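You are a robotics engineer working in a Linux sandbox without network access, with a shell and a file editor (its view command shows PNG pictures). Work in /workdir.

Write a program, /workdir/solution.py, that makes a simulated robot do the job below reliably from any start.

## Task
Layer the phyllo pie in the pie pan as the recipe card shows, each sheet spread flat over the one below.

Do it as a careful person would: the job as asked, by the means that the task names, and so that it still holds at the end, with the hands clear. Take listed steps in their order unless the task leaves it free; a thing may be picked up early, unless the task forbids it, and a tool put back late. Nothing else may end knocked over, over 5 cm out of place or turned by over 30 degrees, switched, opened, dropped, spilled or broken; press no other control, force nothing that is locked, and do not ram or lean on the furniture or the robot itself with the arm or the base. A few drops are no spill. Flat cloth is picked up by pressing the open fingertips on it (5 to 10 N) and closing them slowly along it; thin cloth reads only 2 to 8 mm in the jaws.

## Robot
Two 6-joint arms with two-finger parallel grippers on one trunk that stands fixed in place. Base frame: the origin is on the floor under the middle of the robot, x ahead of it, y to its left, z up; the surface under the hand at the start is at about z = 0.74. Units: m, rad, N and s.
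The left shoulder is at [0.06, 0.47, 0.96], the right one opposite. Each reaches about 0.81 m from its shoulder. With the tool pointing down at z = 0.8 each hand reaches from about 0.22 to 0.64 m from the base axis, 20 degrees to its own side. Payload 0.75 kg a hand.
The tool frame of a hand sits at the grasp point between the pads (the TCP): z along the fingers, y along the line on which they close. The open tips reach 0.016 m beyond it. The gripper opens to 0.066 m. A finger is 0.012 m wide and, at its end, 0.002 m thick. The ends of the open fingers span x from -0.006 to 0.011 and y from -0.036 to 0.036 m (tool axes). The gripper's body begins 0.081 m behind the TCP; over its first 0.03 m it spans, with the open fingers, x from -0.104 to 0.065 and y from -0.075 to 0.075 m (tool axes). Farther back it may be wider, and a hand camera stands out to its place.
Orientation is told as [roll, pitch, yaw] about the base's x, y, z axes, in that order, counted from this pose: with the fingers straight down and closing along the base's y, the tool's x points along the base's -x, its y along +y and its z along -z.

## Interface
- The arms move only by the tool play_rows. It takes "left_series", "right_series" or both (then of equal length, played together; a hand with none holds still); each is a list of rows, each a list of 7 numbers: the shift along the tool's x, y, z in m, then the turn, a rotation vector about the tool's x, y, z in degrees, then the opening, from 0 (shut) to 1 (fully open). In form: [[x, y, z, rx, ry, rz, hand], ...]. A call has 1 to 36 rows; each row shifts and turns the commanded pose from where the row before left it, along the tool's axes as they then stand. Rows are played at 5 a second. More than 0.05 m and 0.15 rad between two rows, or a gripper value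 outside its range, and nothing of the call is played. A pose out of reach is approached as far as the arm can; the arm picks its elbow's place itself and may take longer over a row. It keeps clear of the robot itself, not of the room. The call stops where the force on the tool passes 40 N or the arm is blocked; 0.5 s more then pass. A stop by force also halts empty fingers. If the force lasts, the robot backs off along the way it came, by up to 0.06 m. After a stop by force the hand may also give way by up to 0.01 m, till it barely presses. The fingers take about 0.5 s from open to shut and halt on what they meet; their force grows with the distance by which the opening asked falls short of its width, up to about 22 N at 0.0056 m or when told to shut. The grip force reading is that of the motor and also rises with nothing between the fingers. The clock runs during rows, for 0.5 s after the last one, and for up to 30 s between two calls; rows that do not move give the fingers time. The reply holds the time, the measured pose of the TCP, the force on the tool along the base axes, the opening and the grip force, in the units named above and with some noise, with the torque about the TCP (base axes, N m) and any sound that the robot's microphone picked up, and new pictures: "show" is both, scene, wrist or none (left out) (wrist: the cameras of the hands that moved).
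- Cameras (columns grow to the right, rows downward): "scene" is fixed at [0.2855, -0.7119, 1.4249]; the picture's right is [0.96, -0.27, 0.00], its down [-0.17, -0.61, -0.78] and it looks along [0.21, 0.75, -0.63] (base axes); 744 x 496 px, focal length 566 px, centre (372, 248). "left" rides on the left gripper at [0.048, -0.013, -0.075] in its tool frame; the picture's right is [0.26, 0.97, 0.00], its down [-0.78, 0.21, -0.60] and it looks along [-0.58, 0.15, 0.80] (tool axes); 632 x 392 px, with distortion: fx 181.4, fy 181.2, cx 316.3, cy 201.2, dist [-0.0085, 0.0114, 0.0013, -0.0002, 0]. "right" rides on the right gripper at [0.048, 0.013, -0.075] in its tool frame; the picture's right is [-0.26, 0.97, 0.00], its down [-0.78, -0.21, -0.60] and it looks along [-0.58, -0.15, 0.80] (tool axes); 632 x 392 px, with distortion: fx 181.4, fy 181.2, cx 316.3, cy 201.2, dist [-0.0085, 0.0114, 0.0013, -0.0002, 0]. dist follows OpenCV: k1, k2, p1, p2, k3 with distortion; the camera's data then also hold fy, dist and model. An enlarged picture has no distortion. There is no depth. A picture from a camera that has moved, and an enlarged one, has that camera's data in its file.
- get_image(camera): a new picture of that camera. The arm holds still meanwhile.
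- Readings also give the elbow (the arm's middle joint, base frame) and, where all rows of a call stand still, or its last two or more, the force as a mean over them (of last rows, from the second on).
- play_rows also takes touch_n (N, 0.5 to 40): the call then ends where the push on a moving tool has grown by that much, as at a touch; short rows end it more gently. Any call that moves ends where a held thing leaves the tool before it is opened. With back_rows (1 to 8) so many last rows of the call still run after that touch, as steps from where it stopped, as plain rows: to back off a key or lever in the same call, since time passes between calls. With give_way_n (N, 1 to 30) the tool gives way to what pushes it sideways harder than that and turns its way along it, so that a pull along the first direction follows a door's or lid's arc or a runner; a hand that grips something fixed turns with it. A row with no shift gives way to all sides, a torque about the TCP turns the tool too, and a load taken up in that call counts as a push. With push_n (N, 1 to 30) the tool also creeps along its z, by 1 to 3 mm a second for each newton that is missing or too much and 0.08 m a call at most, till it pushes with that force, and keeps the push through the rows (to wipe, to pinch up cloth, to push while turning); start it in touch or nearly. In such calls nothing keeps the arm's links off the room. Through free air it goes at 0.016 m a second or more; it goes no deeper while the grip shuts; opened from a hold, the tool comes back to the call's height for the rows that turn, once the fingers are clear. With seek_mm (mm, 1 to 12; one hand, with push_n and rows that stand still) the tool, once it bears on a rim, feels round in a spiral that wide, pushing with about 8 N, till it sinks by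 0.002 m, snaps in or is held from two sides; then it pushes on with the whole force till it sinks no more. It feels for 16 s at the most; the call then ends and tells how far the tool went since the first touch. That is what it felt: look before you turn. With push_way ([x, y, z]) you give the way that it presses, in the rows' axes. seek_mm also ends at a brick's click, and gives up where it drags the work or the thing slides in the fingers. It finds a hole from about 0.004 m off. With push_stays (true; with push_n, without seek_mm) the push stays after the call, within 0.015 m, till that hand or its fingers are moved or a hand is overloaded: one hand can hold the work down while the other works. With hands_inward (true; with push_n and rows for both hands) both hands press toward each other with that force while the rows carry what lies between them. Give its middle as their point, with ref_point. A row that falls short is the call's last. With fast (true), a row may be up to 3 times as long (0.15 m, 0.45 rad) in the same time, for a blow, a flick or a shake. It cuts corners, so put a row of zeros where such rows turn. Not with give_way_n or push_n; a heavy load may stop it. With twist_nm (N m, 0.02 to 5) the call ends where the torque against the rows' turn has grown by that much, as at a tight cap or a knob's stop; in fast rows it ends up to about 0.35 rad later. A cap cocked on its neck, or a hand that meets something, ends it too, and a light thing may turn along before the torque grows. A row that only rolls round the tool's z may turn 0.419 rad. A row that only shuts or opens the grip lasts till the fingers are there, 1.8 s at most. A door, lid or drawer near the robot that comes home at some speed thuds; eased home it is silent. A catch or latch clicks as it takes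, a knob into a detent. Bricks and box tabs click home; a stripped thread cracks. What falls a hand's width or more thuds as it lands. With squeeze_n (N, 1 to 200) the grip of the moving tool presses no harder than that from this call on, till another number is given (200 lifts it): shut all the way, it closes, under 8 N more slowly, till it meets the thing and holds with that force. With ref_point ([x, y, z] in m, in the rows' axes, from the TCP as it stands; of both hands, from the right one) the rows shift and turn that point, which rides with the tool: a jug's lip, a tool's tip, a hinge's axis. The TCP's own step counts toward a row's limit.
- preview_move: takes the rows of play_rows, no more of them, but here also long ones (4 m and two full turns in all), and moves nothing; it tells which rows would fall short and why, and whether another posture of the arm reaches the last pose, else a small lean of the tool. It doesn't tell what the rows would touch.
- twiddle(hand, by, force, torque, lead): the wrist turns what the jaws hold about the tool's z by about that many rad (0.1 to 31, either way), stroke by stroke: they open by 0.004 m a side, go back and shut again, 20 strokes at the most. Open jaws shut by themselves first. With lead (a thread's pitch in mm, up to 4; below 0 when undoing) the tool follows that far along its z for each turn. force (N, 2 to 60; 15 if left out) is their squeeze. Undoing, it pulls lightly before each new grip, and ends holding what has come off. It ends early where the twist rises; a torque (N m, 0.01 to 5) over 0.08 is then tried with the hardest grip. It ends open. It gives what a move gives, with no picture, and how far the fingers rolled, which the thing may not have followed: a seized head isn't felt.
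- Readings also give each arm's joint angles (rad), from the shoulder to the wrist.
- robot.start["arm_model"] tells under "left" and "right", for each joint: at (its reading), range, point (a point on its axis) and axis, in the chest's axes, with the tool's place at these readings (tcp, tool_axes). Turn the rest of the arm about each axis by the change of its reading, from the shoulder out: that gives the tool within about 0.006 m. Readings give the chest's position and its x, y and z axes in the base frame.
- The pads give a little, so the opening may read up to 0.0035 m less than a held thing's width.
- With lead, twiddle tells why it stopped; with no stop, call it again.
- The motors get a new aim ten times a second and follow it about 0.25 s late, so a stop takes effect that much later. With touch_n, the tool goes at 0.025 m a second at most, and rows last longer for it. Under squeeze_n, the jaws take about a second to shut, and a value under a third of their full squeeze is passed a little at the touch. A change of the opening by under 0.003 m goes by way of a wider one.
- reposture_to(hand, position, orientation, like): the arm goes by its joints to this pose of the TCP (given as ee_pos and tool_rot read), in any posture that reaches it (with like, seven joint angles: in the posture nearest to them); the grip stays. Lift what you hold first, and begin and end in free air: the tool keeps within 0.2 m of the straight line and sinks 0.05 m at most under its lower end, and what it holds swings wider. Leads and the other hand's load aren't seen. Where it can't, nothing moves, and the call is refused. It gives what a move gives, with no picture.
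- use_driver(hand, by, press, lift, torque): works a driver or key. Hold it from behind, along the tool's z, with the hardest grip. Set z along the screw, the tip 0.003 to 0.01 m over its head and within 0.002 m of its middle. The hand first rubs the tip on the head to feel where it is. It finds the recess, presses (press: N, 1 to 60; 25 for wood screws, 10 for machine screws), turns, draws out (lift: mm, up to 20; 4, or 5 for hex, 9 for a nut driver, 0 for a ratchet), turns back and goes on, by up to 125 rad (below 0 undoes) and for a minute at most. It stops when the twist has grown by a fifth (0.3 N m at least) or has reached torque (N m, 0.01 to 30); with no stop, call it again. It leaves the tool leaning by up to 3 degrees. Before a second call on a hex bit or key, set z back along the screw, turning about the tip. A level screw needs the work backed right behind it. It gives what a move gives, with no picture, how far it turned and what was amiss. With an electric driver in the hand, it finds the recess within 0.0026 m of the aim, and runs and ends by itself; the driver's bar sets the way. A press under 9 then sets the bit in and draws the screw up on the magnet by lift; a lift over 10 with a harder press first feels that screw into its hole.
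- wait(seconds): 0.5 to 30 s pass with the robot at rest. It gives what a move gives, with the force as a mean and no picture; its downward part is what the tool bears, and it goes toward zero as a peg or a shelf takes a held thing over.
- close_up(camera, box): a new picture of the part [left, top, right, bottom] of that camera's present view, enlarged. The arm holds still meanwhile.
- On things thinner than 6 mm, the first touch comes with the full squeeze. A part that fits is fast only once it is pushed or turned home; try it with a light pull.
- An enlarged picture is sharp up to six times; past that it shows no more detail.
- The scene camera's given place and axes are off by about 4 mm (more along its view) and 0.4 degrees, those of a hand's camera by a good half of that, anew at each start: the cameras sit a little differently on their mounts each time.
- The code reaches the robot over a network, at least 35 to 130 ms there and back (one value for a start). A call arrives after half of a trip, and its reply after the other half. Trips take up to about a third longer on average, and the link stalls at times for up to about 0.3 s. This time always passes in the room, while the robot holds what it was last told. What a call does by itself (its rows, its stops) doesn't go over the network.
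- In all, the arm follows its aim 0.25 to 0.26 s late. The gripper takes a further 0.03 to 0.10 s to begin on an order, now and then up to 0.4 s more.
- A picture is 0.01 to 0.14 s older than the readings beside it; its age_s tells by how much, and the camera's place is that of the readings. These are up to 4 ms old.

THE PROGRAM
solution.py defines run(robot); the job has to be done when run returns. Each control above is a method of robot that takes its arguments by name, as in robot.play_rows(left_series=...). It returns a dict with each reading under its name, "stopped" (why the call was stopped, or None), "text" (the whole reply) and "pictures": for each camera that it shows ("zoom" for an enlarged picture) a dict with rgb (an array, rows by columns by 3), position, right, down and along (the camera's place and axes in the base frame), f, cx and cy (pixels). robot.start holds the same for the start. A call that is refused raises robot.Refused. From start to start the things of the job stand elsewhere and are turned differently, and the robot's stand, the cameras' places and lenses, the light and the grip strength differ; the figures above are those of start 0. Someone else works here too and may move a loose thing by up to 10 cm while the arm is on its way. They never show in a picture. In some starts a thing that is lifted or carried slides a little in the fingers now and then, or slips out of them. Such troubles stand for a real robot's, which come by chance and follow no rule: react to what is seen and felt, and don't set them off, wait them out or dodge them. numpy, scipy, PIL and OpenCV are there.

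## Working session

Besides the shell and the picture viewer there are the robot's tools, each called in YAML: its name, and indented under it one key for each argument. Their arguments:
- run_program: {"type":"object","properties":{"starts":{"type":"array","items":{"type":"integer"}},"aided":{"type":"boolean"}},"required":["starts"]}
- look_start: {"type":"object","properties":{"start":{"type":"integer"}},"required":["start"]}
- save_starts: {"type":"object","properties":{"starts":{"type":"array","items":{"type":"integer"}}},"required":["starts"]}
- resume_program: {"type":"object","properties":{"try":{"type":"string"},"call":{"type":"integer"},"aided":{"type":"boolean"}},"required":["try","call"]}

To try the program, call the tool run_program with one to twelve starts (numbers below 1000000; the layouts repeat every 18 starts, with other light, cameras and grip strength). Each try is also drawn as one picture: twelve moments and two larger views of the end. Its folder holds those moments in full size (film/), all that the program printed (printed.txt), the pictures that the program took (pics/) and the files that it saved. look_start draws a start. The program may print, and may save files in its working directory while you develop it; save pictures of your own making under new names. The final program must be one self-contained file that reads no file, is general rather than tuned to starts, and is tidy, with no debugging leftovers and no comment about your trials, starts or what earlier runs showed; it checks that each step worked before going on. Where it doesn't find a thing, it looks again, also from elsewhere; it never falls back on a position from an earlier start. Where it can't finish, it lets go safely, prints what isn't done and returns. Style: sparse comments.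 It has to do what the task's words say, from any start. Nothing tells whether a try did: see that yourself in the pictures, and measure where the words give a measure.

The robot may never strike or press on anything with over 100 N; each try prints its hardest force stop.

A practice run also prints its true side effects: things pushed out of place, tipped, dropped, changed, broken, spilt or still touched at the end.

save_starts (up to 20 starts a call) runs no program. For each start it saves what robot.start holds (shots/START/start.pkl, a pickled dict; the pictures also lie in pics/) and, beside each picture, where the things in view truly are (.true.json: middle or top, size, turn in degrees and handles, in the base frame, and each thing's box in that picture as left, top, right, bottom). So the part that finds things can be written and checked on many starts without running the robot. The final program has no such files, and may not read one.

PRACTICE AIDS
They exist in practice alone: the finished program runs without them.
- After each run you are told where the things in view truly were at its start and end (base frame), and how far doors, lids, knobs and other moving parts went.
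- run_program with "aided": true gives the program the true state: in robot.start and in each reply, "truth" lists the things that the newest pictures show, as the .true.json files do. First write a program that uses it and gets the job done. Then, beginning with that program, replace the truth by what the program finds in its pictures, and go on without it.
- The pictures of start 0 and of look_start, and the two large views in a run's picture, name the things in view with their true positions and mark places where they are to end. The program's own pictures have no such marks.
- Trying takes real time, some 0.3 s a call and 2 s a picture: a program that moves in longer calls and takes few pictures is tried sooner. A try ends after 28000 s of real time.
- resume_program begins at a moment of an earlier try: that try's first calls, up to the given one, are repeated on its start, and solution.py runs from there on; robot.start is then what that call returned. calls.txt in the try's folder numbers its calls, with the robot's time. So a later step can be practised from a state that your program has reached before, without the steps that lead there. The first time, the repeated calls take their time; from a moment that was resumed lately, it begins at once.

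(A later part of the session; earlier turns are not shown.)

View /tmp/m.png

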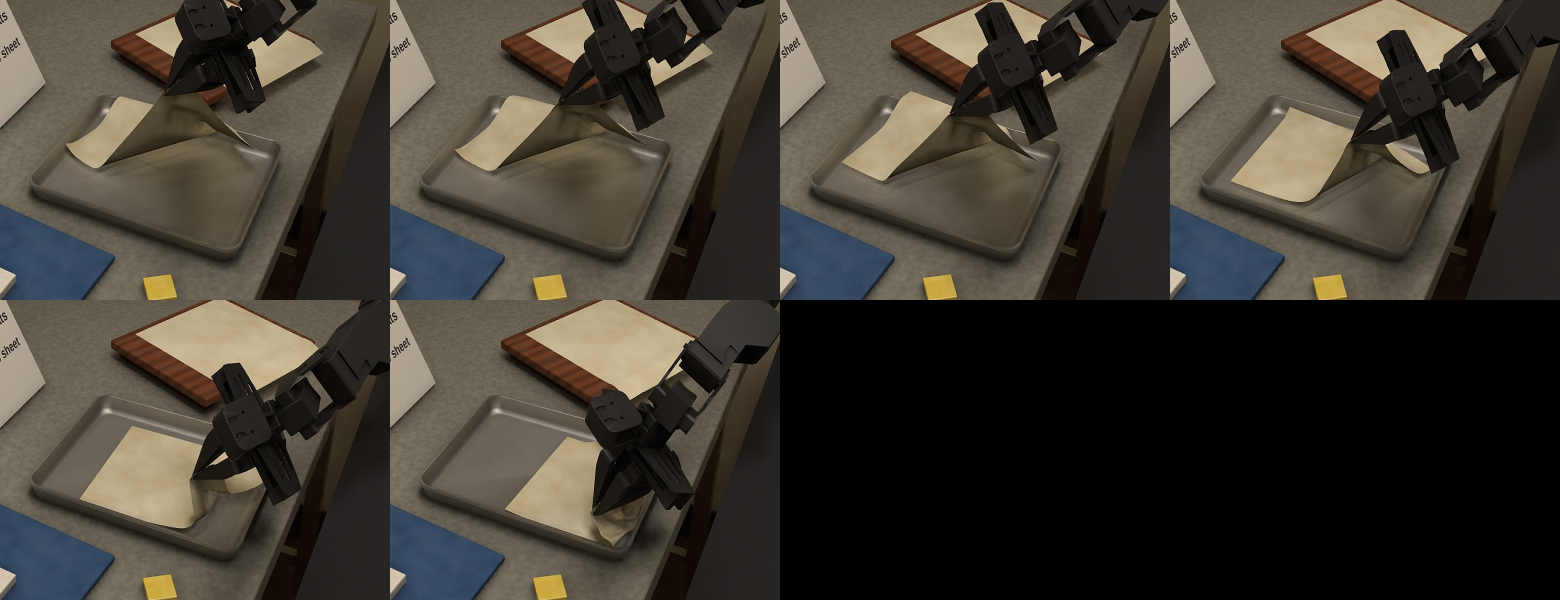

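```bash
cd /workdir && mkdir -p dev/old/src_060 && cp src/*.py dev/old/src_060/ && wc -l src/*.py && cat src/a_core.py
```

```text
  283 src/a_core.py
  437 src/b_see.py
  185 src/c_plan.py
  285 src/d_main.py
 1190 total
"""Layers the phyllo pie: each sheet is taken by a corner and drawn into the pan."""
from collections import namedtuple
from contextlib import suppress
from functools import partial
from itertools import permutations, product

import cv2
import numpy as np
from scipy.interpolate import PchipInterpolator
from scipy.linalg import block_diag
from scipy.ndimage import gaussian_filter1d, maximum_filter, maximum_filter1d, minimum_filter1d
from scipy.spatial.transform import Rotation

rad, norm = np.radians, np.linalg.norm
UP = np.array([0., 0., 1.])
POINT_DOWN = np.diag([-1., 1., -1.])

TABLE, RIM, PAN_FLOOR, BOARD_TOP = 0.74, 0.764, 0.744, 0.77
PAN, BOARD, SHEET = (0.29, 0.225), (0.23, 0.27), (0.242, 0.178)
SIZES = {'pan': (0.284, 0.219, RIM - TABLE), 'board': (*BOARD, 0.015), 'sheet': (*SHEET, 0.001), 'mat': (0.2, 0.2, 0.008),
         'butter': (0.034, 0.034, 0.010), 'feta': (0.078, 0.046, 0.011)}
RECIPE = ('sheet', 'butter', 'sheet', 'feta', 'sheet')

SHOULDER = {'left': np.array([0.06, 0.47, 0.96]), 'right': np.array([0.06, -0.47, 0.96])}
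SIDE, OTHER = {'left': 1, 'right': -1}, {'left': 'right', 'right': 'left'}
UPPER_ARM, FOREARM, WRIST, ELBOW_SET = 0.3059, 0.300, 0.1997, 0.197
OFFSET_DOUBT = np.r_[rad((1.5, 1.2, 1.2, 3, 2, 2)), 0.003, 0.003, 0.003]
JAW, TIP = 0.066, 0.016
STAND_FRONT, STAND_TOP = 0.172, 0.83


# ---------------------------------------------------------------- geometry

def turn(vector):
    return Rotation.from_rotvec(vector).as_matrix()


def turn_of(R):
    return Rotation.from_matrix(R).as_rotvec()


def yawed(angle):
    return turn(angle * UP)


def unit(v):
    return v / norm(v, axis=-1, keepdims=True)


def dot(a, b):
    return (a * b).sum(-1)


def wrap(angle, period=2 * np.pi):
    return (angle + period / 2) % period - period / 2


def pointing(azimuth, pitch=0.):
    azimuth, pitch = np.broadcast_arrays(azimuth, pitch)
    return np.stack([np.cos(pitch) * np.cos(azimuth), np.cos(pitch) * np.sin(azimuth), -np.sin(pitch)], -1)


def bearing(v):
    return np.arctan2(v[..., 1], v[..., 0])


def frame(z, y):
    """Tool axes with this z, closing as nearly as possible along y."""
    y = unit(y - z * dot(y, z)[..., None])
    return np.stack([np.cross(y, z), y, z], -1)


def facing(azimuth, pitch):
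    """Tool axes with the fingertips level with each other."""
    return frame(pointing(azimuth, pitch), pointing(np.asarray(azimuth) + np.pi / 2))


def place(pose, points, z=0.):
    """Points given in the frame of a thing at pose (x, y, yaw), in the base frame."""
    points = np.asarray(points, float)
    if points.shape[-1] == 2:
        points = np.concatenate([points, np.zeros_like(points[..., :1])], -1)
    return points @ yawed(pose[2]).T + [pose[0], pose[1], z]


def local(pose, points):
    return (points - np.array([pose[0], pose[1], 0.])) @ yawed(pose[2])


def within(pose, size, points, margin=0.):
    q = np.abs(local(pose, points))
    return (q[..., 0] < size[0] / 2 + margin) & (q[..., 1] < size[1] / 2 + margin)


def joints(side, p, R):
    """Joint angles (shoulder to wrist) and the wrist's distance from the shoulder."""
    d = p - WRIST * R[..., 2] - SHOULDER[side]
    far = norm(d, axis=-1)
    r = np.clip(far, 0.05, UPPER_ARM + FOREARM - 1e-4)
    azimuth, polar = np.arctan2(d[..., 1], d[..., 0]), np.arccos(d[..., 2] / far)
    upper = polar - np.arccos((UPPER_ARM ** 2 + r * r - FOREARM ** 2) / (2 * UPPER_ARM * r))
    fore = polar + np.arccos((FOREARM ** 2 + r * r - UPPER_ARM ** 2) / (2 * FOREARM * r))
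    M = np.swapaxes(facing(azimuth, fore - np.pi / 2), -1, -2) @ R
    s, q2 = -SIDE[side], upper - ELBOW_SET
    return np.stack([s * azimuth, q2, fore - q2, s * np.arctan2(M[..., 1, 2], M[..., 0, 2]),
                     np.arccos(np.clip(M[..., 2, 2], -1, 1)), s * np.arctan2(M[..., 2, 1], -M[..., 2, 0])], -1), far


def strain(side, p, R):
    """How far a pose lies beyond the arm's comfortable range; zero inside it."""
    q, far = joints(side, p, R)
    q = np.degrees(q)
    over = [(far - 0.592) / 0.005, (0.21 - far) / 0.005, (q[..., 1] - 66) / 3, (12 - q[..., 4]) / 4,
            (q[..., 4] - 119) / 3, (abs(q[..., 3]) - 150) / 8, (abs(q[..., 5]) - 160) / 5]
    return np.clip(over, 0, None).sum(0)


def levers(side, p, R):
    """How the hand turns and shifts with each joint, and with a shift along its own axes."""
    q, shoulder, wrist = joints(side, p, R)[0], SHOULDER[side], p - WRIST * R[:, 2]
    azimuth = -SIDE[side] * q[0]
    elbow = shoulder + UPPER_ARM * pointing(azimuth, q[1] + ELBOW_SET - np.pi / 2)
    hinge, forearm = pointing(azimuth + np.pi / 2), unit(wrist - elbow)
    axes = np.array([UP, hinge, hinge, forearm, turn(-SIDE[side] * q[3] * forearm) @ hinge, R[:, 2]])
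    shifts = np.cross(axes, p - np.array([shoulder, shoulder, elbow, wrist, wrist, wrist]))
    return np.block([[axes.T, np.zeros((3, 3))], [shifts.T, R]])


def reachable(side, p, R, limit=0.598):
    d = p - WRIST * R[:, 2] - SHOULDER[side]
    bend = np.arccos(d[2] / norm(d)) - ELBOW_SET - rad(68.5)
    limit = min(limit, (UPPER_ARM + FOREARM) * np.cos(max(bend, 0.)))
    return p - unit(d) * max(0., norm(d) - limit)


def shell(*spans):
    axes = [np.linspace(a, b, int((b - a) / 0.018) + 2) for a, b in spans]
    grid = np.stack(np.meshgrid(*axes), -1).reshape(-1, 3)
    return grid[((grid == grid.min(0)) | (grid == grid.max(0))).any(1)]


PALM = np.vstack([shell((-.02, .02), (-.075, .075), (-.1, -.071)), shell((.03, .064), (-.024, .024), (-.094, -.071)),
                  shell((-.116, -.03), (-.025, .025), (-.138, -.093)), shell((-.03, .03), (-.03, .03), (-.22, -.1))])


def hand_points(width):
    fingers = [(a * min(.006 + .33 * t, .027), b * (width / 2 + c * min(.002 + .42 * t, .026)), TIP - t)
               for t in np.linspace(0, .085, 11) for a in (-1, 1) for b in (-1, 1) for c in (0, 1)]
    return np.vstack([PALM, fingers])


# ---------------------------------------------------------------- arms

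class Unknown:
    """Numbers to be found from pictures; guess and spread (a covariance) tell what is known beforehand."""

    def __init__(self, guess, spread):
        self.value = self.guess = np.array(guess, float)
        self.spread = spread


class Arm:
    """Moves one hand through true poses, making up for the offsets, sag and friction of its joints."""

    def __init__(self, robot, side):
        self.robot, self.side, self.reply = robot, side, robot.start
        self.opening, self.white = min(1., self.width / JAW), None
        self.resync()
        # The offsets turn the hand by degrees, but hardly shift it while it points down.
        shifts = levers(side, *self.goal)[3:] / 0.004
        self.offsets = Unknown(np.zeros(9), np.linalg.inv(np.diag(OFFSET_DOUBT ** -2) + shifts.T @ shifts))
        self.seen_from, self.rest = self.goal[0], np.zeros(6)

    @property
    def width(self):
        return self.reply[self.side + '_width']

    @property
    def borne(self):
        return self.reply[self.side + '_ft_force'][2]

    def reading(self):
        R = Rotation.from_euler('xyz', self.reply[self.side + '_tool_rot']).as_matrix() @ POINT_DOWN
        return np.array(self.reply[self.side + '_ee_pos'], float), R

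    def rest_at(self, p):
        """The error that the offsets left unexplained at the last look, which holds only near that place."""
        return self.rest * np.exp(-(norm(p - self.seen_from) / 0.12) ** 2)

    def error(self, p, R):
        return levers(self.side, p, R) @ self.offsets.value + self.rest_at(p)

    def truly(self, pose):
        error = self.error(*pose)
        return pose[0] + error[3:], turn(error[:3]) @ pose[1]

    def as_read(self, p, R):
        pose = p, R
        for _ in range(2):
            error = self.error(*pose)
            pose = p - error[3:], turn(-error[:3]) @ R
        return reachable(self.side, *pose), pose[1]

    def pose(self):
        return self.truly(self.reading())

    def true_goal(self):
        return self.truly(self.goal)

    def resync(self):
        self.goal = self.command = self.reading()
        self.lift, self.trim = np.zeros(2), np.zeros(3)

    def aim(self, p, R, before, lift):
        q = joints(self.side, p, R)[0]
        shoulder, azimuth = SHOULDER[self.side], -SIDE[self.side] * q[0]
        out, axis = pointing(azimuth), pointing(azimuth - np.pi / 2)
        elbow = shoulder + UPPER_ARM * pointing(azimuth, q[1] + ELBOW_SET - np.pi / 2)
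        weight = p - 0.1 * R[:, 2]
        sag = rad([3.5 * (weight - shoulder) @ out, 3.8 * (weight - elbow) @ out]).clip(1e-3)
        lift = np.clip(lift - 8 * (q - before)[1:3] / sag, 0, 1)
        for centre, angle in ((elbow, lift[1] * sag[1]), (shoulder, lift[0] * sag[0])):
            T = turn(angle * axis)
            p, R = centre + T @ (p - centre), T @ R
        return reachable(self.side, p + self.trim, R, 0.601), R, q, lift

    def rows(self, path, step, swing):
        (p, R), (pc, Rc), opening, lift = self.goal, self.command, self.opening, self.lift
        q, out = joints(self.side, p, R)[0], []
        for p1, R1, *rest in path:
            p1, R1 = self.as_read(p1, R1)
            opening1, change = rest[0] if rest else opening, turn_of(R.T @ R1)
            count = int(np.ceil(max(norm(p1 - p) / step, norm(change) / swing, abs(opening1 - opening) / 0.2, 1)))
            for t in np.arange(1, count + 1) / count:
                Rg = R @ turn(change * t)
                pg = reachable(self.side, p + (p1 - p) * t, Rg)
                grip = float(np.clip(opening + (opening1 - opening) * t, 0, 1))
                pn, Rn, q, lift = self.aim(pg, Rg, q, lift)
                d, r = pn - pc, turn_of(Rc.T @ Rn)
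                parts = int(np.ceil(max(norm(d) / 0.048, norm(r) / 0.145, 1e-9)))
                for _ in range(parts):
                    row = [float(x) for x in (*(Rc.T @ d / parts), *np.degrees(r / parts), grip)]
                    pc, Rc = pc + d / parts, Rc @ turn(r / parts)
                    out.append((row, (pg, Rg), (pc, Rc), lift))
            p, R, opening = p1, R1, opening1
        return out

    def play(self, rows, **options):
        self.reply = self.robot.play_rows(**{self.side + '_series': rows}, **options)

    def move(self, path, step=0.025, swing=0.11, learn=0., **options):
        """Follows (position, axes[, opening]) poses; False where the hand did not get through."""
        rows = self.rows(path, step, swing)
        for i in range(0, len(rows), 36):
            part = rows[i:i + 36]
            self.play([r[0] for r in part], **options)
            row, self.goal, self.command, self.lift = part[-1]
            self.opening = row[6]
            miss = self.reading()[0] - self.goal[0]
            if self.reply['stopped'] or norm(miss) > 0.035 or 'out of reach' in self.reply['text']:
                self.resync()
                return False
        if learn and norm(miss) < 0.015:
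            trim = self.trim - learn * miss
            self.trim = trim * min(1., 0.012 / max(norm(trim), 1e-9))
        return True

    def grip(self, opening, rows=3, **options):
        self.opening = float(opening)
        self.play([[0.] * 6 + [self.opening]] * rows, **options)

    def jump(self, p, R):
        """Goes through free air by the joints."""
        p, R = self.as_read(p, R)
        like = np.insert(joints(self.side, p, R)[0], 2, 0.)
        orientation = Rotation.from_matrix(R @ POINT_DOWN).as_euler('xyz')
        self.reply = self.robot.reposture_to(hand=self.side, position=p.tolist(), orientation=orientation.tolist(),
                                             like=like.tolist())
        self.resync()
        if self.reply['stopped']:
            return False
        self.goal = self.command = (p, R)
        return True
```

```bash
cd /workdir && cat src/c_plan.py
```

```text
# ---------------------------------------------------------------- planning

CORNER = np.array([-SHEET[0] / 2, SHEET[1] / 2])
GRIP_Z, BITE, ENTRY = 0.782, 0.019, 0.025
ASKEW = -np.arctan2(SHEET[1], SHEET[0])
DRAG_HEIGHT, DROP_HEIGHT, LAST_PULL, OVERSHOOT = 0.12, 0.026, 0.05, 0.02
VIA, SWEEP, BOW = (0.03, -0.1), rad(-22), 0.01
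TWIST = {'left': rad(4), 'right': rad(6.5)}  # how far a drawn sheet turns ahead of the hand
Plan = namedtuple('Plan', 'cost side flip tips axes')
Grip = namedtuple('Grip', 'cost width take put')


def overlap(p, R, width, pan, board, outside, inside, room=0.02):
    """How deep the hand would stand in the room's things, given the heights in and around the pan."""
    P = p[..., None, :] + hand_points(width) @ np.swapaxes(R, -1, -2)
    floor = np.where(within(pan, PAN, P, 0.006), max(outside, RIM + 0.006), outside)
    floor[within(pan, PAN, P, -0.02)] = inside
    floor[within(board, BOARD, P, 0.002)] = BOARD_TOP + 0.004
    floor[P[..., 0] < STAND_FRONT + room] = STAND_TOP + 0.035
    card = np.minimum(TABLE + (local(pan, P)[..., 0] - 0.15) / 0.3, 1.03)
    floor = np.where(abs(local(pan, P)[..., 1]) < 0.2, np.maximum(floor, card), floor)
    return (floor - P[..., 2]).max(-1).clip(0, 0.03) / 0.002


def span(length, height, friction=0.45):
    """Ground covered by a strip that is lifted at one end and just begins to slide."""
    lying = np.linspace(length - 1e-3, 1e-3, 80)
    a, free = friction * lying, length - lying
    return np.interp(height, np.hypot(free, a) - a, lying + a * np.arcsinh(free / a))


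def drag_path(sheet, held, pan, level):
    """The (fingertip, sheet's yaw, slope) along the way: over the rim corner first, then down along the diagonal.

    The way down bows to the left, so that the hanging near corner does not jam on the pan's right wall."""
    diagonal = -CORNER - held
    length = norm(diagonal)
    start, end = place(sheet, -CORNER, BOARD_TOP), place(pan, -CORNER, level)
    crossing, ahead = place(pan, -CORNER + VIA, RIM), end + LAST_PULL * pointing(pan[2] + ASKEW)
    lag = 0.25 * (sheet[2] - pan[2])
    keys = [(*start, sheet[2], GRIP_Z - BOARD_TOP),
            (*(start + 0.2 * (crossing - start)), pan[2] + SWEEP, 0.9 * DRAG_HEIGHT),
            (*crossing, pan[2] + SWEEP - lag, DRAG_HEIGHT),
            (*(ahead + OVERSHOOT * pointing(pan[2] + np.pi / 2)), pan[2] - lag, DRAG_HEIGHT),
            (*(end + 0.004 * pointing(pan[2] + ASKEW)), pan[2], DROP_HEIGHT)]
    stages = [(place(sheet, held, GRIP_Z), sheet[2], rad(35))]
    for k in range(1, 14):
        *tail, yaw, height = PchipInterpolator((0, 3, 6, 9, 13), keys)(k)
        aside = np.interp(k, (8, 10, 12, 13), (0, BOW, BOW, 0)) * pointing(pan[2] + np.pi / 2)
        tip = tail - span(length, height) * pointing(yaw + bearing(diagonal)) + height * UP + aside
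        stages.append((tip, yaw, rad(np.interp(height, (DROP_HEIGHT, 0.13), (33, 55)))))
    return stages


def at_tip(tip, R, width=0., flip=1):
    """The TCP that puts the lower fingertip at tip."""
    return tip - TIP * R[..., 2] - flip * R[..., 1] * width / 2


def scoop_path(sheet, z):
    """The lower fingertip before the overhanging corner, under it, raising it and ready to grip."""
    e, slope = unit(z * (1, 1, 0)), -z[..., 2:]
    x, y = np.moveaxis(e @ yawed(sheet[2]), -1, 0)[:2]
    edge = place(sheet, CORNER + (0.010, -0.010)) - 0.010 * e / np.maximum(x, -y)[..., None]
    low = np.maximum(0.763 - BITE * slope, TABLE + 0.007) * UP
    under = edge + BITE * np.sqrt(1 - slope ** 2) * e
    return (edge - ENTRY * e + low, under + low, under + 0.002 * e + 0.766 * UP, edge + (BITE + 0.003) * e + GRIP_Z * UP)


def cheapest(side, steps):
    """The cheapest way through (costs, positions, axes) options, one of each step, with little turning between."""
    wrists, z = [joints(side, p, R)[0][:, 3:] for _, p, R in steps], [R[..., 2] for *_, R in steps]
    total, back = steps[0][0], []
    for i in range(1, len(steps)):
        turning = 2 * ((wrists[i - 1][:, None] - wrists[i]) ** 2).sum(-1) + 20 * (1 - z[i - 1] @ z[i].T)
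        ways = total[:, None] + turning * (0.6 if i == 1 else 1)
        back.append(ways.argmin(0))
        total = ways.min(0) + steps[i][0]
    picks = [total.argmin()]
    for b in back[::-1]:
        picks.append(b[picks[-1]])
    return total.min(), [R[k] for (*_, R), k in zip(steps, picks[::-1])]


def heading(R, flip):
    """Where a hand would point if the sheet in its fingers were bent back flat."""
    z, normal = R[..., 2], -flip * R[..., 1]
    return bearing(z - (normal + UP) * z[..., 2:] / (1 + normal[..., 2:]))


def headed(z, azimuth, flip):
    """Tool axes with this z whose heading is azimuth."""
    mirror = unit(z - pointing(azimuth))
    return frame(z, flip * (UP - 2 * mirror * mirror[..., 2:]))


def plan_sheet(side, flip, sheet, board, pan, level, keep=None, gripped=None):
    """Chooses the hand's orientation all along the way; flip says which finger goes under the sheet.

    The sheet turns with the hand, so the hand has to keep the angle at which it took it."""
    def directions(skews, pitches):
        return pointing(sheet[2] + rad(skews)[:, None], rad(pitches)).reshape(-1, 3)

    def scooping():
        z = directions(range(-98, 15, 4), range(26, 59, 4)) if keep is None else keep[None]
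        R, aside = frame(z, -flip * UP), wrap(bearing(z) - sheet[2] + rad(30))
        ps = [at_tip(tip, R, JAW, flip) for tip in scoop_path(sheet, z)[:2]]
        trouble = [3 * strain(side, p, R) + overlap(p, R, JAW, pan, board, TABLE + 0.005, level + 0.004) for p in ps]
        steepness = np.degrees(np.arcsin(-z[:, 2]))
        return 10 * np.maximum(*trouble) + ((steepness - 38) / 10) ** 2 + (aside / rad(30)) ** 2, ps[1], R

    def holding(i, angle):
        (tip, yaw, slope), last = stages[i], i == len(stages) - 1
        if i == 0:
            R, width = frame(choices, -flip * pointing(yaw + ASKEW, slope - np.pi / 2)), 0.04
        else:
            angle = 0.92 * angle - TWIST[side]
            R, width = headed(choices, yaw + angle, flip), 0.02 * last
        p, normal = at_tip(tip, R, width, flip), -flip * R[..., 1]
        twist, steeper = wrap(bearing(normal) - yaw - ASKEW), np.arccos(normal[:, 2]) - slope
        cost = (10 * strain(side, p, R) + (wrap(heading(R, flip) - yaw - angle) / rad(2)) ** 2
                + weights[i] * ((np.maximum(twist, -0.6 * twist) / rad(16 if i else 25)) ** 2 + (steeper / rad(30)) ** 2))
        cost, p, R = (a[np.argsort(cost)[:50]] for a in (cost, p, R))
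        cost += 10 * overlap(p, R, width, pan, board, RIM + 0.004, level + 0.004)
        if last:
            cost += 10 * overlap(p + retreat(R), R, width, pan, board, TABLE, TABLE, 0.008)
        return cost, p, R

    held = CORNER + (0.018, -0.016) if keep is None else local(sheet, scoop_path(sheet, keep)[-1])[:2]
    stages = drag_path(sheet, held, pan, level)
    weights = np.r_[5, np.ones(len(stages) - 5), 2, 3, 5, 8]
    choices, first = directions(range(-130, 101, 6), (25, 30, 35, 40, 45, 51, 58, 65, 73)), scooping()
    if gripped:
        R, yaw = gripped
        start = [first, (np.zeros(1), at_tip(stages[0][0], R[None]), R[None])]
        ways = [start + [holding(i, heading(R, flip) - yaw) for i in range(1, len(stages))]]
    else:
        ways = ([first] + [holding(i, angle) for i in range(len(stages))] for angle in rad(np.arange(-80, 31, 5)))
    cost, axes = min((cheapest(side, steps) for steps in ways), key=lambda way: way[0])
    return Plan(cost, side, flip, [stage[0] for stage in stages], axes)


def retreat(R):
    """The step that draws the fingers out from under a laid corner."""
    return 0.012 * UP - 0.035 * unit(R[..., 2] * (1, 1, 0))


def best_plan(*layout):
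    plans = (plan_sheet(side, flip, *layout) for side in SIDE for flip in (1, -1))
    return min(plans, key=lambda plan: plan.cost - 3 * plan.flip)


def above(point, azimuth, pitch, R):
    """The TCP that has the fingertips just over the height of point, with the pads at it."""
    return at_tip(point + (0.002 + 0.007 * np.cos(pitch)) * UP + 0.005 * np.cos(pitch) * pointing(azimuth), R)


def best_grip(item, others, pan, board, goal, keep=None):
    """The easiest way for the left hand to take a filling and set it down flat at goal."""
    middle, grips = place(item.pose, (0, 0)), []
    turns = pan[2] + rad(np.arange(-180, 180, 15))
    for pitch, room in product(rad((40, 45, 52, 60, 70, 80, 90)), (0.02, 0.012)):
        width, Rs = item.size[1] + room, facing(turns, pitch)
        ps = above(goal + 0.006 * UP, turns, pitch, Rs)
        putting = (10 * (strain('left', ps, Rs) + overlap(ps, Rs, width, pan, board, TABLE, TABLE))
                   + 3 * strain('left', ps + 0.07 * UP, Rs) + 2 * wrap(turns - pan[2], np.pi / 2) ** 2)
        for quarter, askew in product(range(0, 360, 90 if item.kind == 'butter' else 180), (0, -18, 18)):
            azimuth = item.pose[2] + rad(quarter + askew)
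            sides = np.outer((0.5, -0.5), pointing(azimuth + np.pi / 2))
            low = np.maximum(item.underside(middle + sides * item.size[1]), item.on.top(middle + sides * width))
            R = turn(np.arctan2(low[0] - low[1], width) * pointing(azimuth)) @ facing(azimuth, pitch)
            p = above(middle + low.mean() * UP, azimuth, pitch, R)
            cost = (10 * (strain('left', p, R) + overlap(p, R, width, pan, board, TABLE - 0.01, TABLE))
                    + 3 * strain('left', p + 0.08 * UP, R) + 4 * (np.pi / 2 - pitch) ** 2 - 150 * room + abs(askew))
            hand = p + hand_points(width) @ R.T
            for other in others:
                beside = hand[hand[:, 2] < other.underside(hand) + other.thickness + 0.003]
                cost += 4e3 * (0.004 - other.beyond(beside).max(-1)).max(initial=0)
            if keep is not None:
                cost += 50 * norm(turn_of(keep.T @ R)) ** 2
            costs = cost + putting + 0.3 * ((joints('left', ps, Rs)[0] - joints('left', p, R)[0])[:, 3:] ** 2).sum(1)
            grips.append(Grip(costs.min(), width, (p, R), (ps[costs.argmin()], Rs[costs.argmin()])))
    return min(grips, key=lambda grip: grip.cost)
```

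```bash
cd /workdir && cat src/d_main.py
```

```text
# ---------------------------------------------------------------- the job

# Where the hands look from: x, y, z, azimuth and pitch of the left hand, mirrored for the right.
OUTLOOKS = ((0.245, 0.24, 1.25, -10, 72), (0.22, 0.29, 1.29, -15, 68), (0.24, 0.33, 1.2, -15, 74),
            (0.33, 0.3, 1.22, -20, 76))
# The feta lies beside the butter below it, not on top, where it would slide off.
SLOTS = {'butter': ((0, 0.052), (0, -0.052)), 'feta': ((0.06, 0), (-0.06, 0))}
GRIPPED = {'butter': (0.029, 0.036), 'feta': (0.035, 0.0445)}
TRIES, CRAMPED = 5, 70


class Trouble(Exception):
    pass


class Cook:
    def __init__(self, robot):
        self.robot, self.arms = robot, {side: Arm(robot, side) for side in SIDE}
        self.outlooks, self.belief, self.level = dict.fromkeys(SIDE), Belief(), PAN_FLOOR
        self.views = self.room = self.board = self.mat = self.pan = None

    def look(self, side):
        return View(self.robot.get_image(camera=side)['pictures'][side], self.arms[side])

    def go(self, side, pose):
        arm, self.outlooks[side] = self.arms[side], None
        for _ in range(2):
            with suppress(self.robot.Refused):
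                if arm.jump(*pose):
                    return
            arm.move([raised(arm.pose(), 0.08)])
        raise Trouble(f'the {side} arm was stopped on its way')

    def withdraw(self, outlook=OUTLOOKS[0]):
        x, y, z, azimuth, pitch = outlook
        for side, arm in sorted(self.arms.items(), key=lambda item: -item[1].pose()[0][2]):
            if self.outlooks[side] != outlook:
                self.go(side, (np.array([x, SIDE[side] * y, z]), facing(SIDE[side] * rad(azimuth), rad(pitch))))
                arm.grip(0, 1)
                self.outlooks[side] = outlook

    def take_in(self):
        """Finds board, mat and pan where they stood, or else anew."""
        if self.room:
            supported = well_supported(self.belief.fit(self.views, self.room, (10, 5, 3)), self.pan)
            if self.belief.settle(supported and find_pan(self.views, self.room[:2], self.pan) is self.pan):
                return True
        room = find_room(self.belief, self.views)
        if room:
            self.board, self.mat, self.pan = self.room = room
        return room

    def survey(self, wanted, find, first=0):
        """Looks over the table, from one place after another until find() gives something."""
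        for i in range(len(OUTLOOKS)):
            self.withdraw(OUTLOOKS[(first + i) % len(OUTLOOKS)])
            self.views = [self.look(side) for side in SIDE]
            found = self.take_in() and find()
            if found:
                return found
        raise Trouble(f'cannot see {wanted}')

    def close_look(self, view, things, reaches, support=0.5):
        """Locates the hand among the things; False if the first of them is not where it was."""
        self.belief.fit([view], list(dict.fromkeys(things + self.room)), reaches)
        moved = norm((things[0].pose - things[0].guess)[:2])
        good = self.belief.settle(things[0].support > support and moved < 0.03 and norm(view.value[3:]) < 0.012)
        if good:
            view.arm.seen_from, view.arm.rest = view.pivot, view.value
        return good

    def give_up(self):
        """Opens the hands where they are and takes them away."""
        with suppress(Trouble, self.robot.Refused):
            for side, arm in self.arms.items():
                if self.outlooks[side] is None:
                    arm.grip(1)
            self.withdraw()

    # ------------------------------------------------------------ sheets

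    def top_sheet(self):
        sheet = find_top_sheet(self.views[1], self.board)
        if sheet:
            self.belief.fit(self.views, [sheet], (6, 4, 3))
            return self.belief.settle(sheet.support > 0.4) and sheet

    def scoop(self, sheet):
        """Slips one finger under the sheet's overhanging corner and shuts.

        Gives the plan if the corner is held and the pan still stands where the plan has it."""
        def poses(height=0.):
            R = plan.axes[0]
            return [(at_tip(tip + height * UP, R, JAW, plan.flip), R) for tip in scoop_path(sheet.pose, R[:, 2])]

        def replanned(gripped=None):
            return plan_sheet(plan.side, plan.flip, sheet.pose, self.board.pose, self.pan.pose, self.level,
                              plan.axes[0][:, 2], gripped)

        plan = best_plan(sheet.pose, self.board.pose, self.pan.pose, self.level)
        arm = self.arms[plan.side]
        self.go(plan.side, poses(0.11)[0])
        arm.move([(*poses(0.09)[0], 1.), poses(0.07)[0]], step=0.02, squeeze_n=200)
        for height, reaches in ((0.03, (30, 15, 8, 4)), (0., (12, 6, 4))):
            if not self.close_look(self.look(plan.side), [sheet], reaches):
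                arm.move([poses(0.11)[0]])
                return None
            plan = replanned()
            arm.move([poses(height)[0]], step=0.015, learn=0.7)
        tip, R = scoop_path(sheet.pose, plan.axes[0][:, 2])[-1], plan.axes[1]
        closing = [(at_tip(tip + 0.003 * UP * (w < 0.6), R, w * JAW, plan.flip), R, w) for w in (0.6, 0.45, 0.3, 0.15, 0.)]
        if arm.move(poses()[1:2], step=0.008, learn=0.7):
            arm.move(poses()[1:] + closing, step=0.008)
            arm.grip(0, 2)
            if holds_sheet(arm, 0.0008) and norm(arm.pose()[0] - closing[-1][0]) < 0.015:
                before, view = next(v for v in self.views if v.arm is not arm), self.look(OTHER[plan.side])
                view.value = before.value
                if not has_shifted(self.pan, before, view):
                    return replanned((arm.pose()[1], sheet.pose[2] + swivel(view, sheet)))
        self.let_go(arm)

    def let_go(self, arm):
        """Opens a little and draws the fingers out from under the sheet."""
        p, R = arm.true_goal()
        flip, opening = -np.sign(R[2, 1]), max(arm.opening, 0.3)
        tip = p + TIP * R[:, 2] + flip * R[:, 1] * arm.opening * JAW / 2
        steps = [(0, (arm.opening + opening) / 2), (0, opening), (retreat(R), opening)]
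        arm.move([(at_tip(tip + step, R, w * JAW, flip), R, w) for step, w in steps], step=0.012)
        arm.move([raised(arm.true_goal(), 0.1)], step=0.015)

    def drag(self, plan):
        arm = self.arms[plan.side]
        path = [(at_tip(tip, R), R) for tip, R in zip(plan.tips[1:], plan.axes[2:])]
        for i in range(0, len(path), 4):
            arm.move(path[i:i + 4], step=0.012, swing=0.07)
            if not holds_sheet(arm):
                break
        self.let_go(arm)

    def lies_spread(self, below, taken):
        """Whether dough fills the pan and hides the filling below, and the sheet taken is gone from the board."""
        rest = find_top_sheet(self.views[1], self.board)
        return (filled(self.views, self.pan, self.level) > 0.85 and (not rest or rest.pose[1] < taken.pose[1] - 0.015)
                and not (below and any(map(self.is_inside, fillings_at_pan(self.views, below, self.pan)))))

    def add_sheet(self, below):
        for attempt in range(TRIES):
            sheet = self.survey('a sheet on the board', self.top_sheet, attempt)
            plan = self.scoop(sheet)
            if plan:
                self.drag(plan)
                self.survey('the sheet lie spread in the pan', lambda: self.lies_spread(below, sheet))
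                self.level += SIZES['sheet'][2]
                return
        raise Trouble('cannot get hold of the sheet')

    # ------------------------------------------------------------ fillings

    def loose_fillings(self, kind):
        found = find_fillings(self.views[0], kind, self.mat, [self.board, self.pan])
        self.belief.fit(self.views[:1], found + [self.mat], (4, 3))
        fillings = [Shape(kind, filling.pose, self.mat) for filling in found if filling.support > 0.55]
        self.belief.settle(False)
        return fillings

    def slot(self, offset):
        return place(self.pan.pose, offset, self.level)

    def is_inside(self, filling, margin=-0.002):
        return within(self.pan.pose, SHEET, filling.corners(), margin).all()

    def spot(self, view, fillings, reaches):
        """Finds the fillings again from close by; None if the first is gone."""
        self.belief.fit([view], self.room, 3 * np.array(reaches))
        near = filling_near(view, fillings[0], 0.04)
        fillings = [Shape(f.kind, near[1] if near and f is fillings[0] else f.pose, f.on) for f in fillings]
        return fillings if self.close_look(view, fillings, reaches, 0.25 if near else 0.5) else None

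    def pick(self, item, others, offset):
        """Takes the filling gently; gives the grip if it is held."""
        def choose(keep=None):
            return best_grip(item, others, self.pan.pose, self.board.pose, self.slot(offset), keep)

        arm, grip = self.arms['left'], choose()
        self.go('left', raised(grip.take, 0.11))
        arm.move([(*raised(grip.take, 0.085), 1.), raised(grip.take, 0.07)], step=0.015)
        for height, reaches in ((0.035, (15, 8, 4)), (0.018, (10, 5, 4))):
            seen = self.spot(self.look('left'), [item] + others, reaches)
            if seen:
                item, *others = seen
                grip = choose(grip.take[1])
            if not seen or grip.cost > CRAMPED:
                arm.move([raised(arm.true_goal(), 0.06)])
                return None
            arm.move([raised(grip.take, height + 0.02), raised(grip.take, height)], step=0.015, learn=0.7)
        opening = min(1., grip.width / JAW)
        arm.move([(*raised(grip.take, 0.016), opening), grip.take], step=0.006)
        for stuck in range(4):
            # So gentle a squeeze cannot shut fingertips that bear on the mat.
            if stuck or arm.borne > 6:
                arm.move([raised(grip.take, arm.pose()[0][2] - grip.take[0][2] + 0.0015)])
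            arm.grip(0, 8, squeeze_n=3)
            if arm.width < GRIPPED[item.kind][1]:
                break
        held = holds(arm, item)
        if not held:
            arm.grip(opening)
        arm.move([raised(grip.take, 0.09)], step=0.015)
        return grip if held and holds(arm, item) else None

    def put(self, item, grip):
        arm = self.arms['left']
        arm.move([raised(grip.put, 0.09), raised(grip.put, 0.03)], learn=0.7)
        held = holds(arm, item)
        if held:
            arm.move([grip.put], step=0.006)
        arm.grip(min(1., (item.size[1] + 0.012) / JAW))
        arm.move([raised(arm.true_goal(), 0.1)], step=0.015)
        return held

    def take_stock(self, kind, unserved, margin):
        """The free slots in the pan and the fillings to go there; None if the count does not add up."""
        free, items, strays = list(SLOTS[kind]), self.loose_fillings(kind), []
        for filling in fillings_at_pan(self.views, kind, self.pan):
            if free and self.is_inside(filling, margin):
                free.remove(min(free, key=lambda offset: norm(self.slot(offset)[:2] - filling.pose[:2])))
            elif all(norm((filling.pose - item.pose)[:2]) > 0.03 for item in items):
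                strays.append(filling)
        items += strays[:max(len(free) - len(items), 0)]
        if len(items) == len(free) or (free == unserved and (items or not free)):
            return free, items[:len(free)]
        if len(items) == len(unserved):  # white on white hardly shows in a bright picture
            return unserved, items

    def add_fillings(self, kind):
        unserved, misses = list(SLOTS[kind]), 0
        while True:
            margin = -0.002 if misses < 3 else 0.02
            free, items = self.survey(f'all the {kind}', lambda: self.take_stock(kind, unserved, margin), misses)
            if not free:
                self.level += 0.004
                return
            if misses == TRIES:
                raise Trouble(f'cannot bring the {kind} into the pan')
            around = items + (self.loose_fillings('feta') if kind == 'butter' else [])
            beside = {item: [other for other in around if other is not item] for item in items}
            cost = {(item, offset): best_grip(item, beside[item], self.pan.pose, self.board.pose, self.slot(offset)).cost
                    for item in items for offset in free}
            pairs = min((list(zip(items, order)) for order in permutations(free)), key=lambda ps: sum(map(cost.get, ps)))
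            item, offset = min(pairs, key=cost.get)
            grip = self.pick(item, beside[item], offset)
            served = grip and self.put(item, grip) and offset in unserved
            if served:
                unserved.remove(offset)
            misses += not served


def raised(pose, height):
    return pose[0] + height * UP, pose[1]


def holds_sheet(arm, least=0.0004):
    return least < arm.width < 0.01


def holds(arm, item):
    return GRIPPED[item.kind][0] < arm.width < GRIPPED[item.kind][1]


def run(robot):
    cook, below = Cook(robot), None
    for done, layer in enumerate(RECIPE):
        try:
            if layer == 'sheet':
                cook.add_sheet(below)
            else:
                cook.add_fillings(layer)
        except (Trouble, robot.Refused) as trouble:
            print(f'Stopped: {trouble}. Not done: {", ".join(RECIPE[done:])}.')
            cook.give_up()
            return
        below = layer
    print('The pie is layered.')
```

```bash
cd /workdir && cat dev/mk.sh && cat dev/case.py | head -40 && cat dev/lab.py && cat dev/e1.py && cat dev/one.py && cat dev/mkcase.py && ls tries 2>/dev/null | tail -5; ls
```

```text
#!/bin/bash
cd /workdir; cat src/a_core.py src/b_see.py src/c_plan.py src/d_main.py > final.py
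if [ "$1" = final ]; then cp final.py solution.py; else cat final.py dev/aid.py dev/dbg.py dev/hook.py $@ > solution.py; fi
python -m py_compile solution.py && (python -m pyflakes final.py 2>/dev/null; true)

CASE={'n': 21, 'goal': [[0.4004507100396444, 0.05564694995257757, 0.8757373094750209], [[-0.26448873720280563, -0.6649802017466435, 0.698460477892528], [-0.8902489582072333, 0.4468331111555398, 0.08830041441576987], [-0.3708132957484144, -0.598449247689438, -0.7101802571433147]]], 'command': [[0.40318413660749153, 0.05849613272945869, 0.8998665780452549], [[-0.25944215080032856, -0.6572198998343565, 0.7076381657668127], [-0.8774920448980096, 0.4664498363739692, 0.1115000506161715], [-0.40335775873139124, -0.5920190481803902, -0.6977219826426379]]], 'lift': [1.0, 0.0], 'trim': [0.0017770207665318504, 0.0004315513478759192, 0.002321218536619052], 'opening': 0.0, 'rest': [0.0026985098070814203, 0.002002405178353161, 0.0003036625520271355, -0.0004448080169590109, 0.0005996549817352719, -0.0002649089355547831], 'seen_from': [0.3671, -0.1157, 0.8117], 'offsets': [0.00725178938242546, -0.006014461786501703, 0.002953138495142525, -0.0005542946862053628, -0.019587202942256608, 0.00818343751747475, -0.0006354239328846597, -0.0014450786031667742, -0.0001228106858921179], 'plan': [20.09028200936831, 'right', 1, [[0.4024169845907721, -0.12032895887636089, 0.782], [0.41195714098893854, -0.13245410666807597, 0.8255841975308642], [0.4229277947309199, -0.13702911994247893, 0.8595683950617284], [0.43007920947798334, -0.1283050647673288, 0.8768], [0.4364276911871414, -0.0859493115904216, 0.8821161927518917], [0.44391941420194686, -0.018989502026294403, 0.8847183114297094], [0.4447258277169849, 0.034112017241668624, 0.884], [0.42900848817116094, 0.05753968013416408, 0.8776678614097969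], [0.4086104887340842, 0.06362571028445455, 0.8686117084826763], [0.39975205542462783, 0.068986653626198, 0.864], [0.39118493772374135, 0.0803220067129442, 0.8562366071428571], [0.37043535920763365, 0.0928538376233493, 0.8354642857142857], [0.34537729327676975, 0.11113792032697661, 0.8054598214285714], [0.32539122251355723, 0.12462943230805151, 0.77]], [[[-0.28958225796898274, -0.6404604548147221, 0.711303396370427], [-0.957153130836224, 0.19376835186555275, -0.21520155655970943], [0.0, -0.7431448254773942, -0.6691306063588582]], [[-0.45687589578388127, -0.4114785022343607, 0.788637976546047], [-0.827444039237894, 0.5220044424067819, -0.20699691794145939], [-0.32649774544605153, -0.7471256951186676, -0.578966681176122]], [[-0.5731237449078895, -0.3969872209892926, 0.7168893355281237], [-0.7531998845735575, 0.5998301129810582, -0.26998846167847707], [-0.32282984202383747, -0.6946977630108863, -0.6427876096865393]], [[-0.5910618977556161, -0.4272852890620063, 0.6841586912206316], [-0.7038398812754623, 0.6875191170424795, -0.1786809593305136], [-0.39402443394753184, -0.5871496789169924, -0.7071067811865475]], [[-0.5728401241633996, -0.451421175152134, 0.6841586912206316], [-0.7317367742689369, 0.6577495024363138, -0.1786809593305136], [-0.36934467009955896, -0.6029796967303693, -0.7071067811865475]], [[-0.5475810514792284, -0.4817487698875579, 0.6841586912206316], [-0.7662472013387239, 0.6172020262550185, -0.1786809593305136], [-0.33618479814155167, -0.6220769900088929, -0.7071067811865475]], [[-0.5443958630742096, -0.4635828409437796, 0.6990880444194284], [-0.720189802615259, 0.685602466491461, -0.10618806971510211], [-0.43006952051578895, -0.561284426581853, -0.7071067811865475]], [[-0.5281835597062434, -0.47125411696340286, 0.7063580427099876], [-0.6892693699743087, 0.7237744262657424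, -0.03253176138660979], [-0.49591316061510315, -0.5040537046076926, -0.7071067811865475]], [[-0.43020844287284155, -0.5627089538086005, 0.705889034469693], [-0.7679540066777282, 0.63916036533266, 0.04148097172734299], [-0.4745180073596249, -0.5242448480352012, -0.7071067811865475]], [[-0.25042645339767294, -0.6712083253533612, 0.6976861582509715], [-0.8855929055001234, 0.4499902011631464, 0.11503923063459957], [-0.39116722404428617, -0.589057045483277, -0.7071067811865475]], [[-0.12133356337318248, -0.643417567682983, 0.7558386071087397], [-0.9380543405800028, 0.32329856987254135, 0.12462780122181928], [-0.3245492574605305, -0.6938961509586888, -0.6427876096865393]], [[-0.12413777614754018, -0.6428824251269148, 0.7558386071087397], [-0.9366358094310555, 0.3273855092303965, 0.12462780122181928], [-0.3275716303720066, -0.6924744874787018, -0.6427876096865393]], [[-0.14363136231828252, -0.6388098557180488, 0.7558386071087397], [-0.9262463046766374, 0.35571856043154176, 0.12462780122181928], [-0.3484792889562706, -0.682192255894185, -0.6427876096865393]], [[-0.18444198823769137, -0.6922536945079656, 0.6976861582509715], [-0.9249069802389855, 0.3623714300551304, 0.11503923063459957], [-0.33245786331523003, -0.6240767333588652, -0.7071067811865475]], [[-0.37754619914734955, -0.7974763730467402, 0.4706275618167792], [-0.813118610292614, 0.5286908368148189, 0.24356544226111987], [-0.443054164978954, -0.2907188220605318, -0.848048096156426]]]], 'pan': [0.41839384355739695, 0.05324771328578391, 0.02865226877892335], 'tpan': [0.418, 0.052, 0.01745329251994332], 'board': [0.46773613151337445, -0.2743423767938522, -0.39635246975393906], 'level': 0.744}

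def setup(robot):
    C={k:(np.array(v) if k in('lift','trim','rest','seen_from','offsets','pan','tpan','board') else v) for k,v in CASE.items()}
    cost,side,flip,tips,axes=C['plan']; plan=Plan(cost,side,flip,[np.array(t) for t in tips],[np.array(a) for a in axes])
    cook=Cook(robot); arm=cook.arms[side]; arm.offsets.value=C['offsets']
    for k in('lift','trim','rest','seen_from','opening'): setattr(arm,k,C[k])
    arm.goal,arm.command=(tuple(map(np.array,C[k])) for k in('goal','command'))
    path=[(at_tip(tip,R),R) for tip,R in zip(plan.tips[1:],plan.axes[2:])]; pan=C['tpan']; ims=[]
    def snap(msg,pic=True):
        r=robot.get_image(camera='scene'); c=r['pictures']['scene']; STATE['T']=r['truth']
        if pic:
            d=place(pan,(-0.05,-0.0),0.79)-c['position']; u,w=(int(c['f']*d@c[a]/(d@c['along'])+c[b]) for a,b in(('right','cx'),('down','cy')))
            y=robot.close_up(camera='scene',box=[max(u-130,0),max(w-100,0),min(u+130,743),min(w+100,495)])['pictures']['zoom']['rgb']
            ims.append(cv2.resize(y,(390,300),interpolation=cv2.INTER_AREA)); L=ims+[0*ims[0]]*(-len(ims)%4); cv2.imwrite('seq.png',np.vstack([np.hstack(L[i:i+4]) for i in range(0,len(L),4)])[...,::-1])
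        S=[t for t in things(r.get('truth',[]),'sheet') if 'own_corners' in t]; t=max(S,key=lambda t:t['own_corners'][0][2]+t['centre'][1]); p,R=arm.pose()
        log(msg,(local(pan,np.array(t['own_corners']))*1e3-[0,0,744]).round().astype(int).tolist(),t['lies_open'],'tip',(local(pan,p+TIP*R[:,2])*1e3-[0,0,744]).round().astype(int),'az %d pitch %d nb %d ns %d'%tuple(np.degrees([bearing(R[:,2]),np.arcsin(-R[2,2]),bearing(-plan.flip*R[:,1]),np.arccos(-plan.flip*R[2,1])])))
    return cook,arm,plan,path,snap

def _run(robot):
    cook,arm,plan,path,snap=setup(robot); snap('8')
    for i in range(8,13): arm.move(path[i:i+1],step=0.012,swing=0.07); snap(i+1)

# first sheet only, snapshots after every drag call
RECIPE=('sheet',); SNAP=True
_drag1=Cook.drag
def _d(s,plan):
    r=_drag1(s,plan); d=None
    with open('drag.pkl','rb') as f:
        while True:
            try: d=pickle.load(f)
            except EOFError: break
    pan=tpan(d['T'])
    for x in d['rec']:
        if x['K'] is not None: log('   ',(local(pan,x['K'])*1e3-[0,0,744]).round().astype(int).tolist(),'tip',(local(pan,x['tip'])*1e3-[0,0,744]).round().astype(int))
    return r
Cook.drag=_d
# python dev/mkcase.py RUN dragindex callindex -> dev/case.py
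import sys,pickle,glob,numpy as np
f=open(glob.glob('/workdir/runs/%s*/state.pkl'%sys.argv[1])[0],'rb')
for _ in range(int(sys.argv[2])+1): d=pickle.load(f)
st=d['states'][int(sys.argv[3])]; print('resume at call',st['n'])
def L(x): return x.tolist() if isinstance(x,np.ndarray) else [L(a) for a in x] if isinstance(x,(list,tuple)) else x if isinstance(x,(str,int)) else float(x)
C={k:L(v) for k,v in {**st,**{k:v for k,v in d.items() if k!='states'}}.items()}
open('/workdir/dev/case.py','w').write('\nCASE=%r\n'%C)
MUJOCO_LOG.TXT
__pycache__
dev
final.py
pics
runs
shots
solution.py
src
start0
tab.py
```

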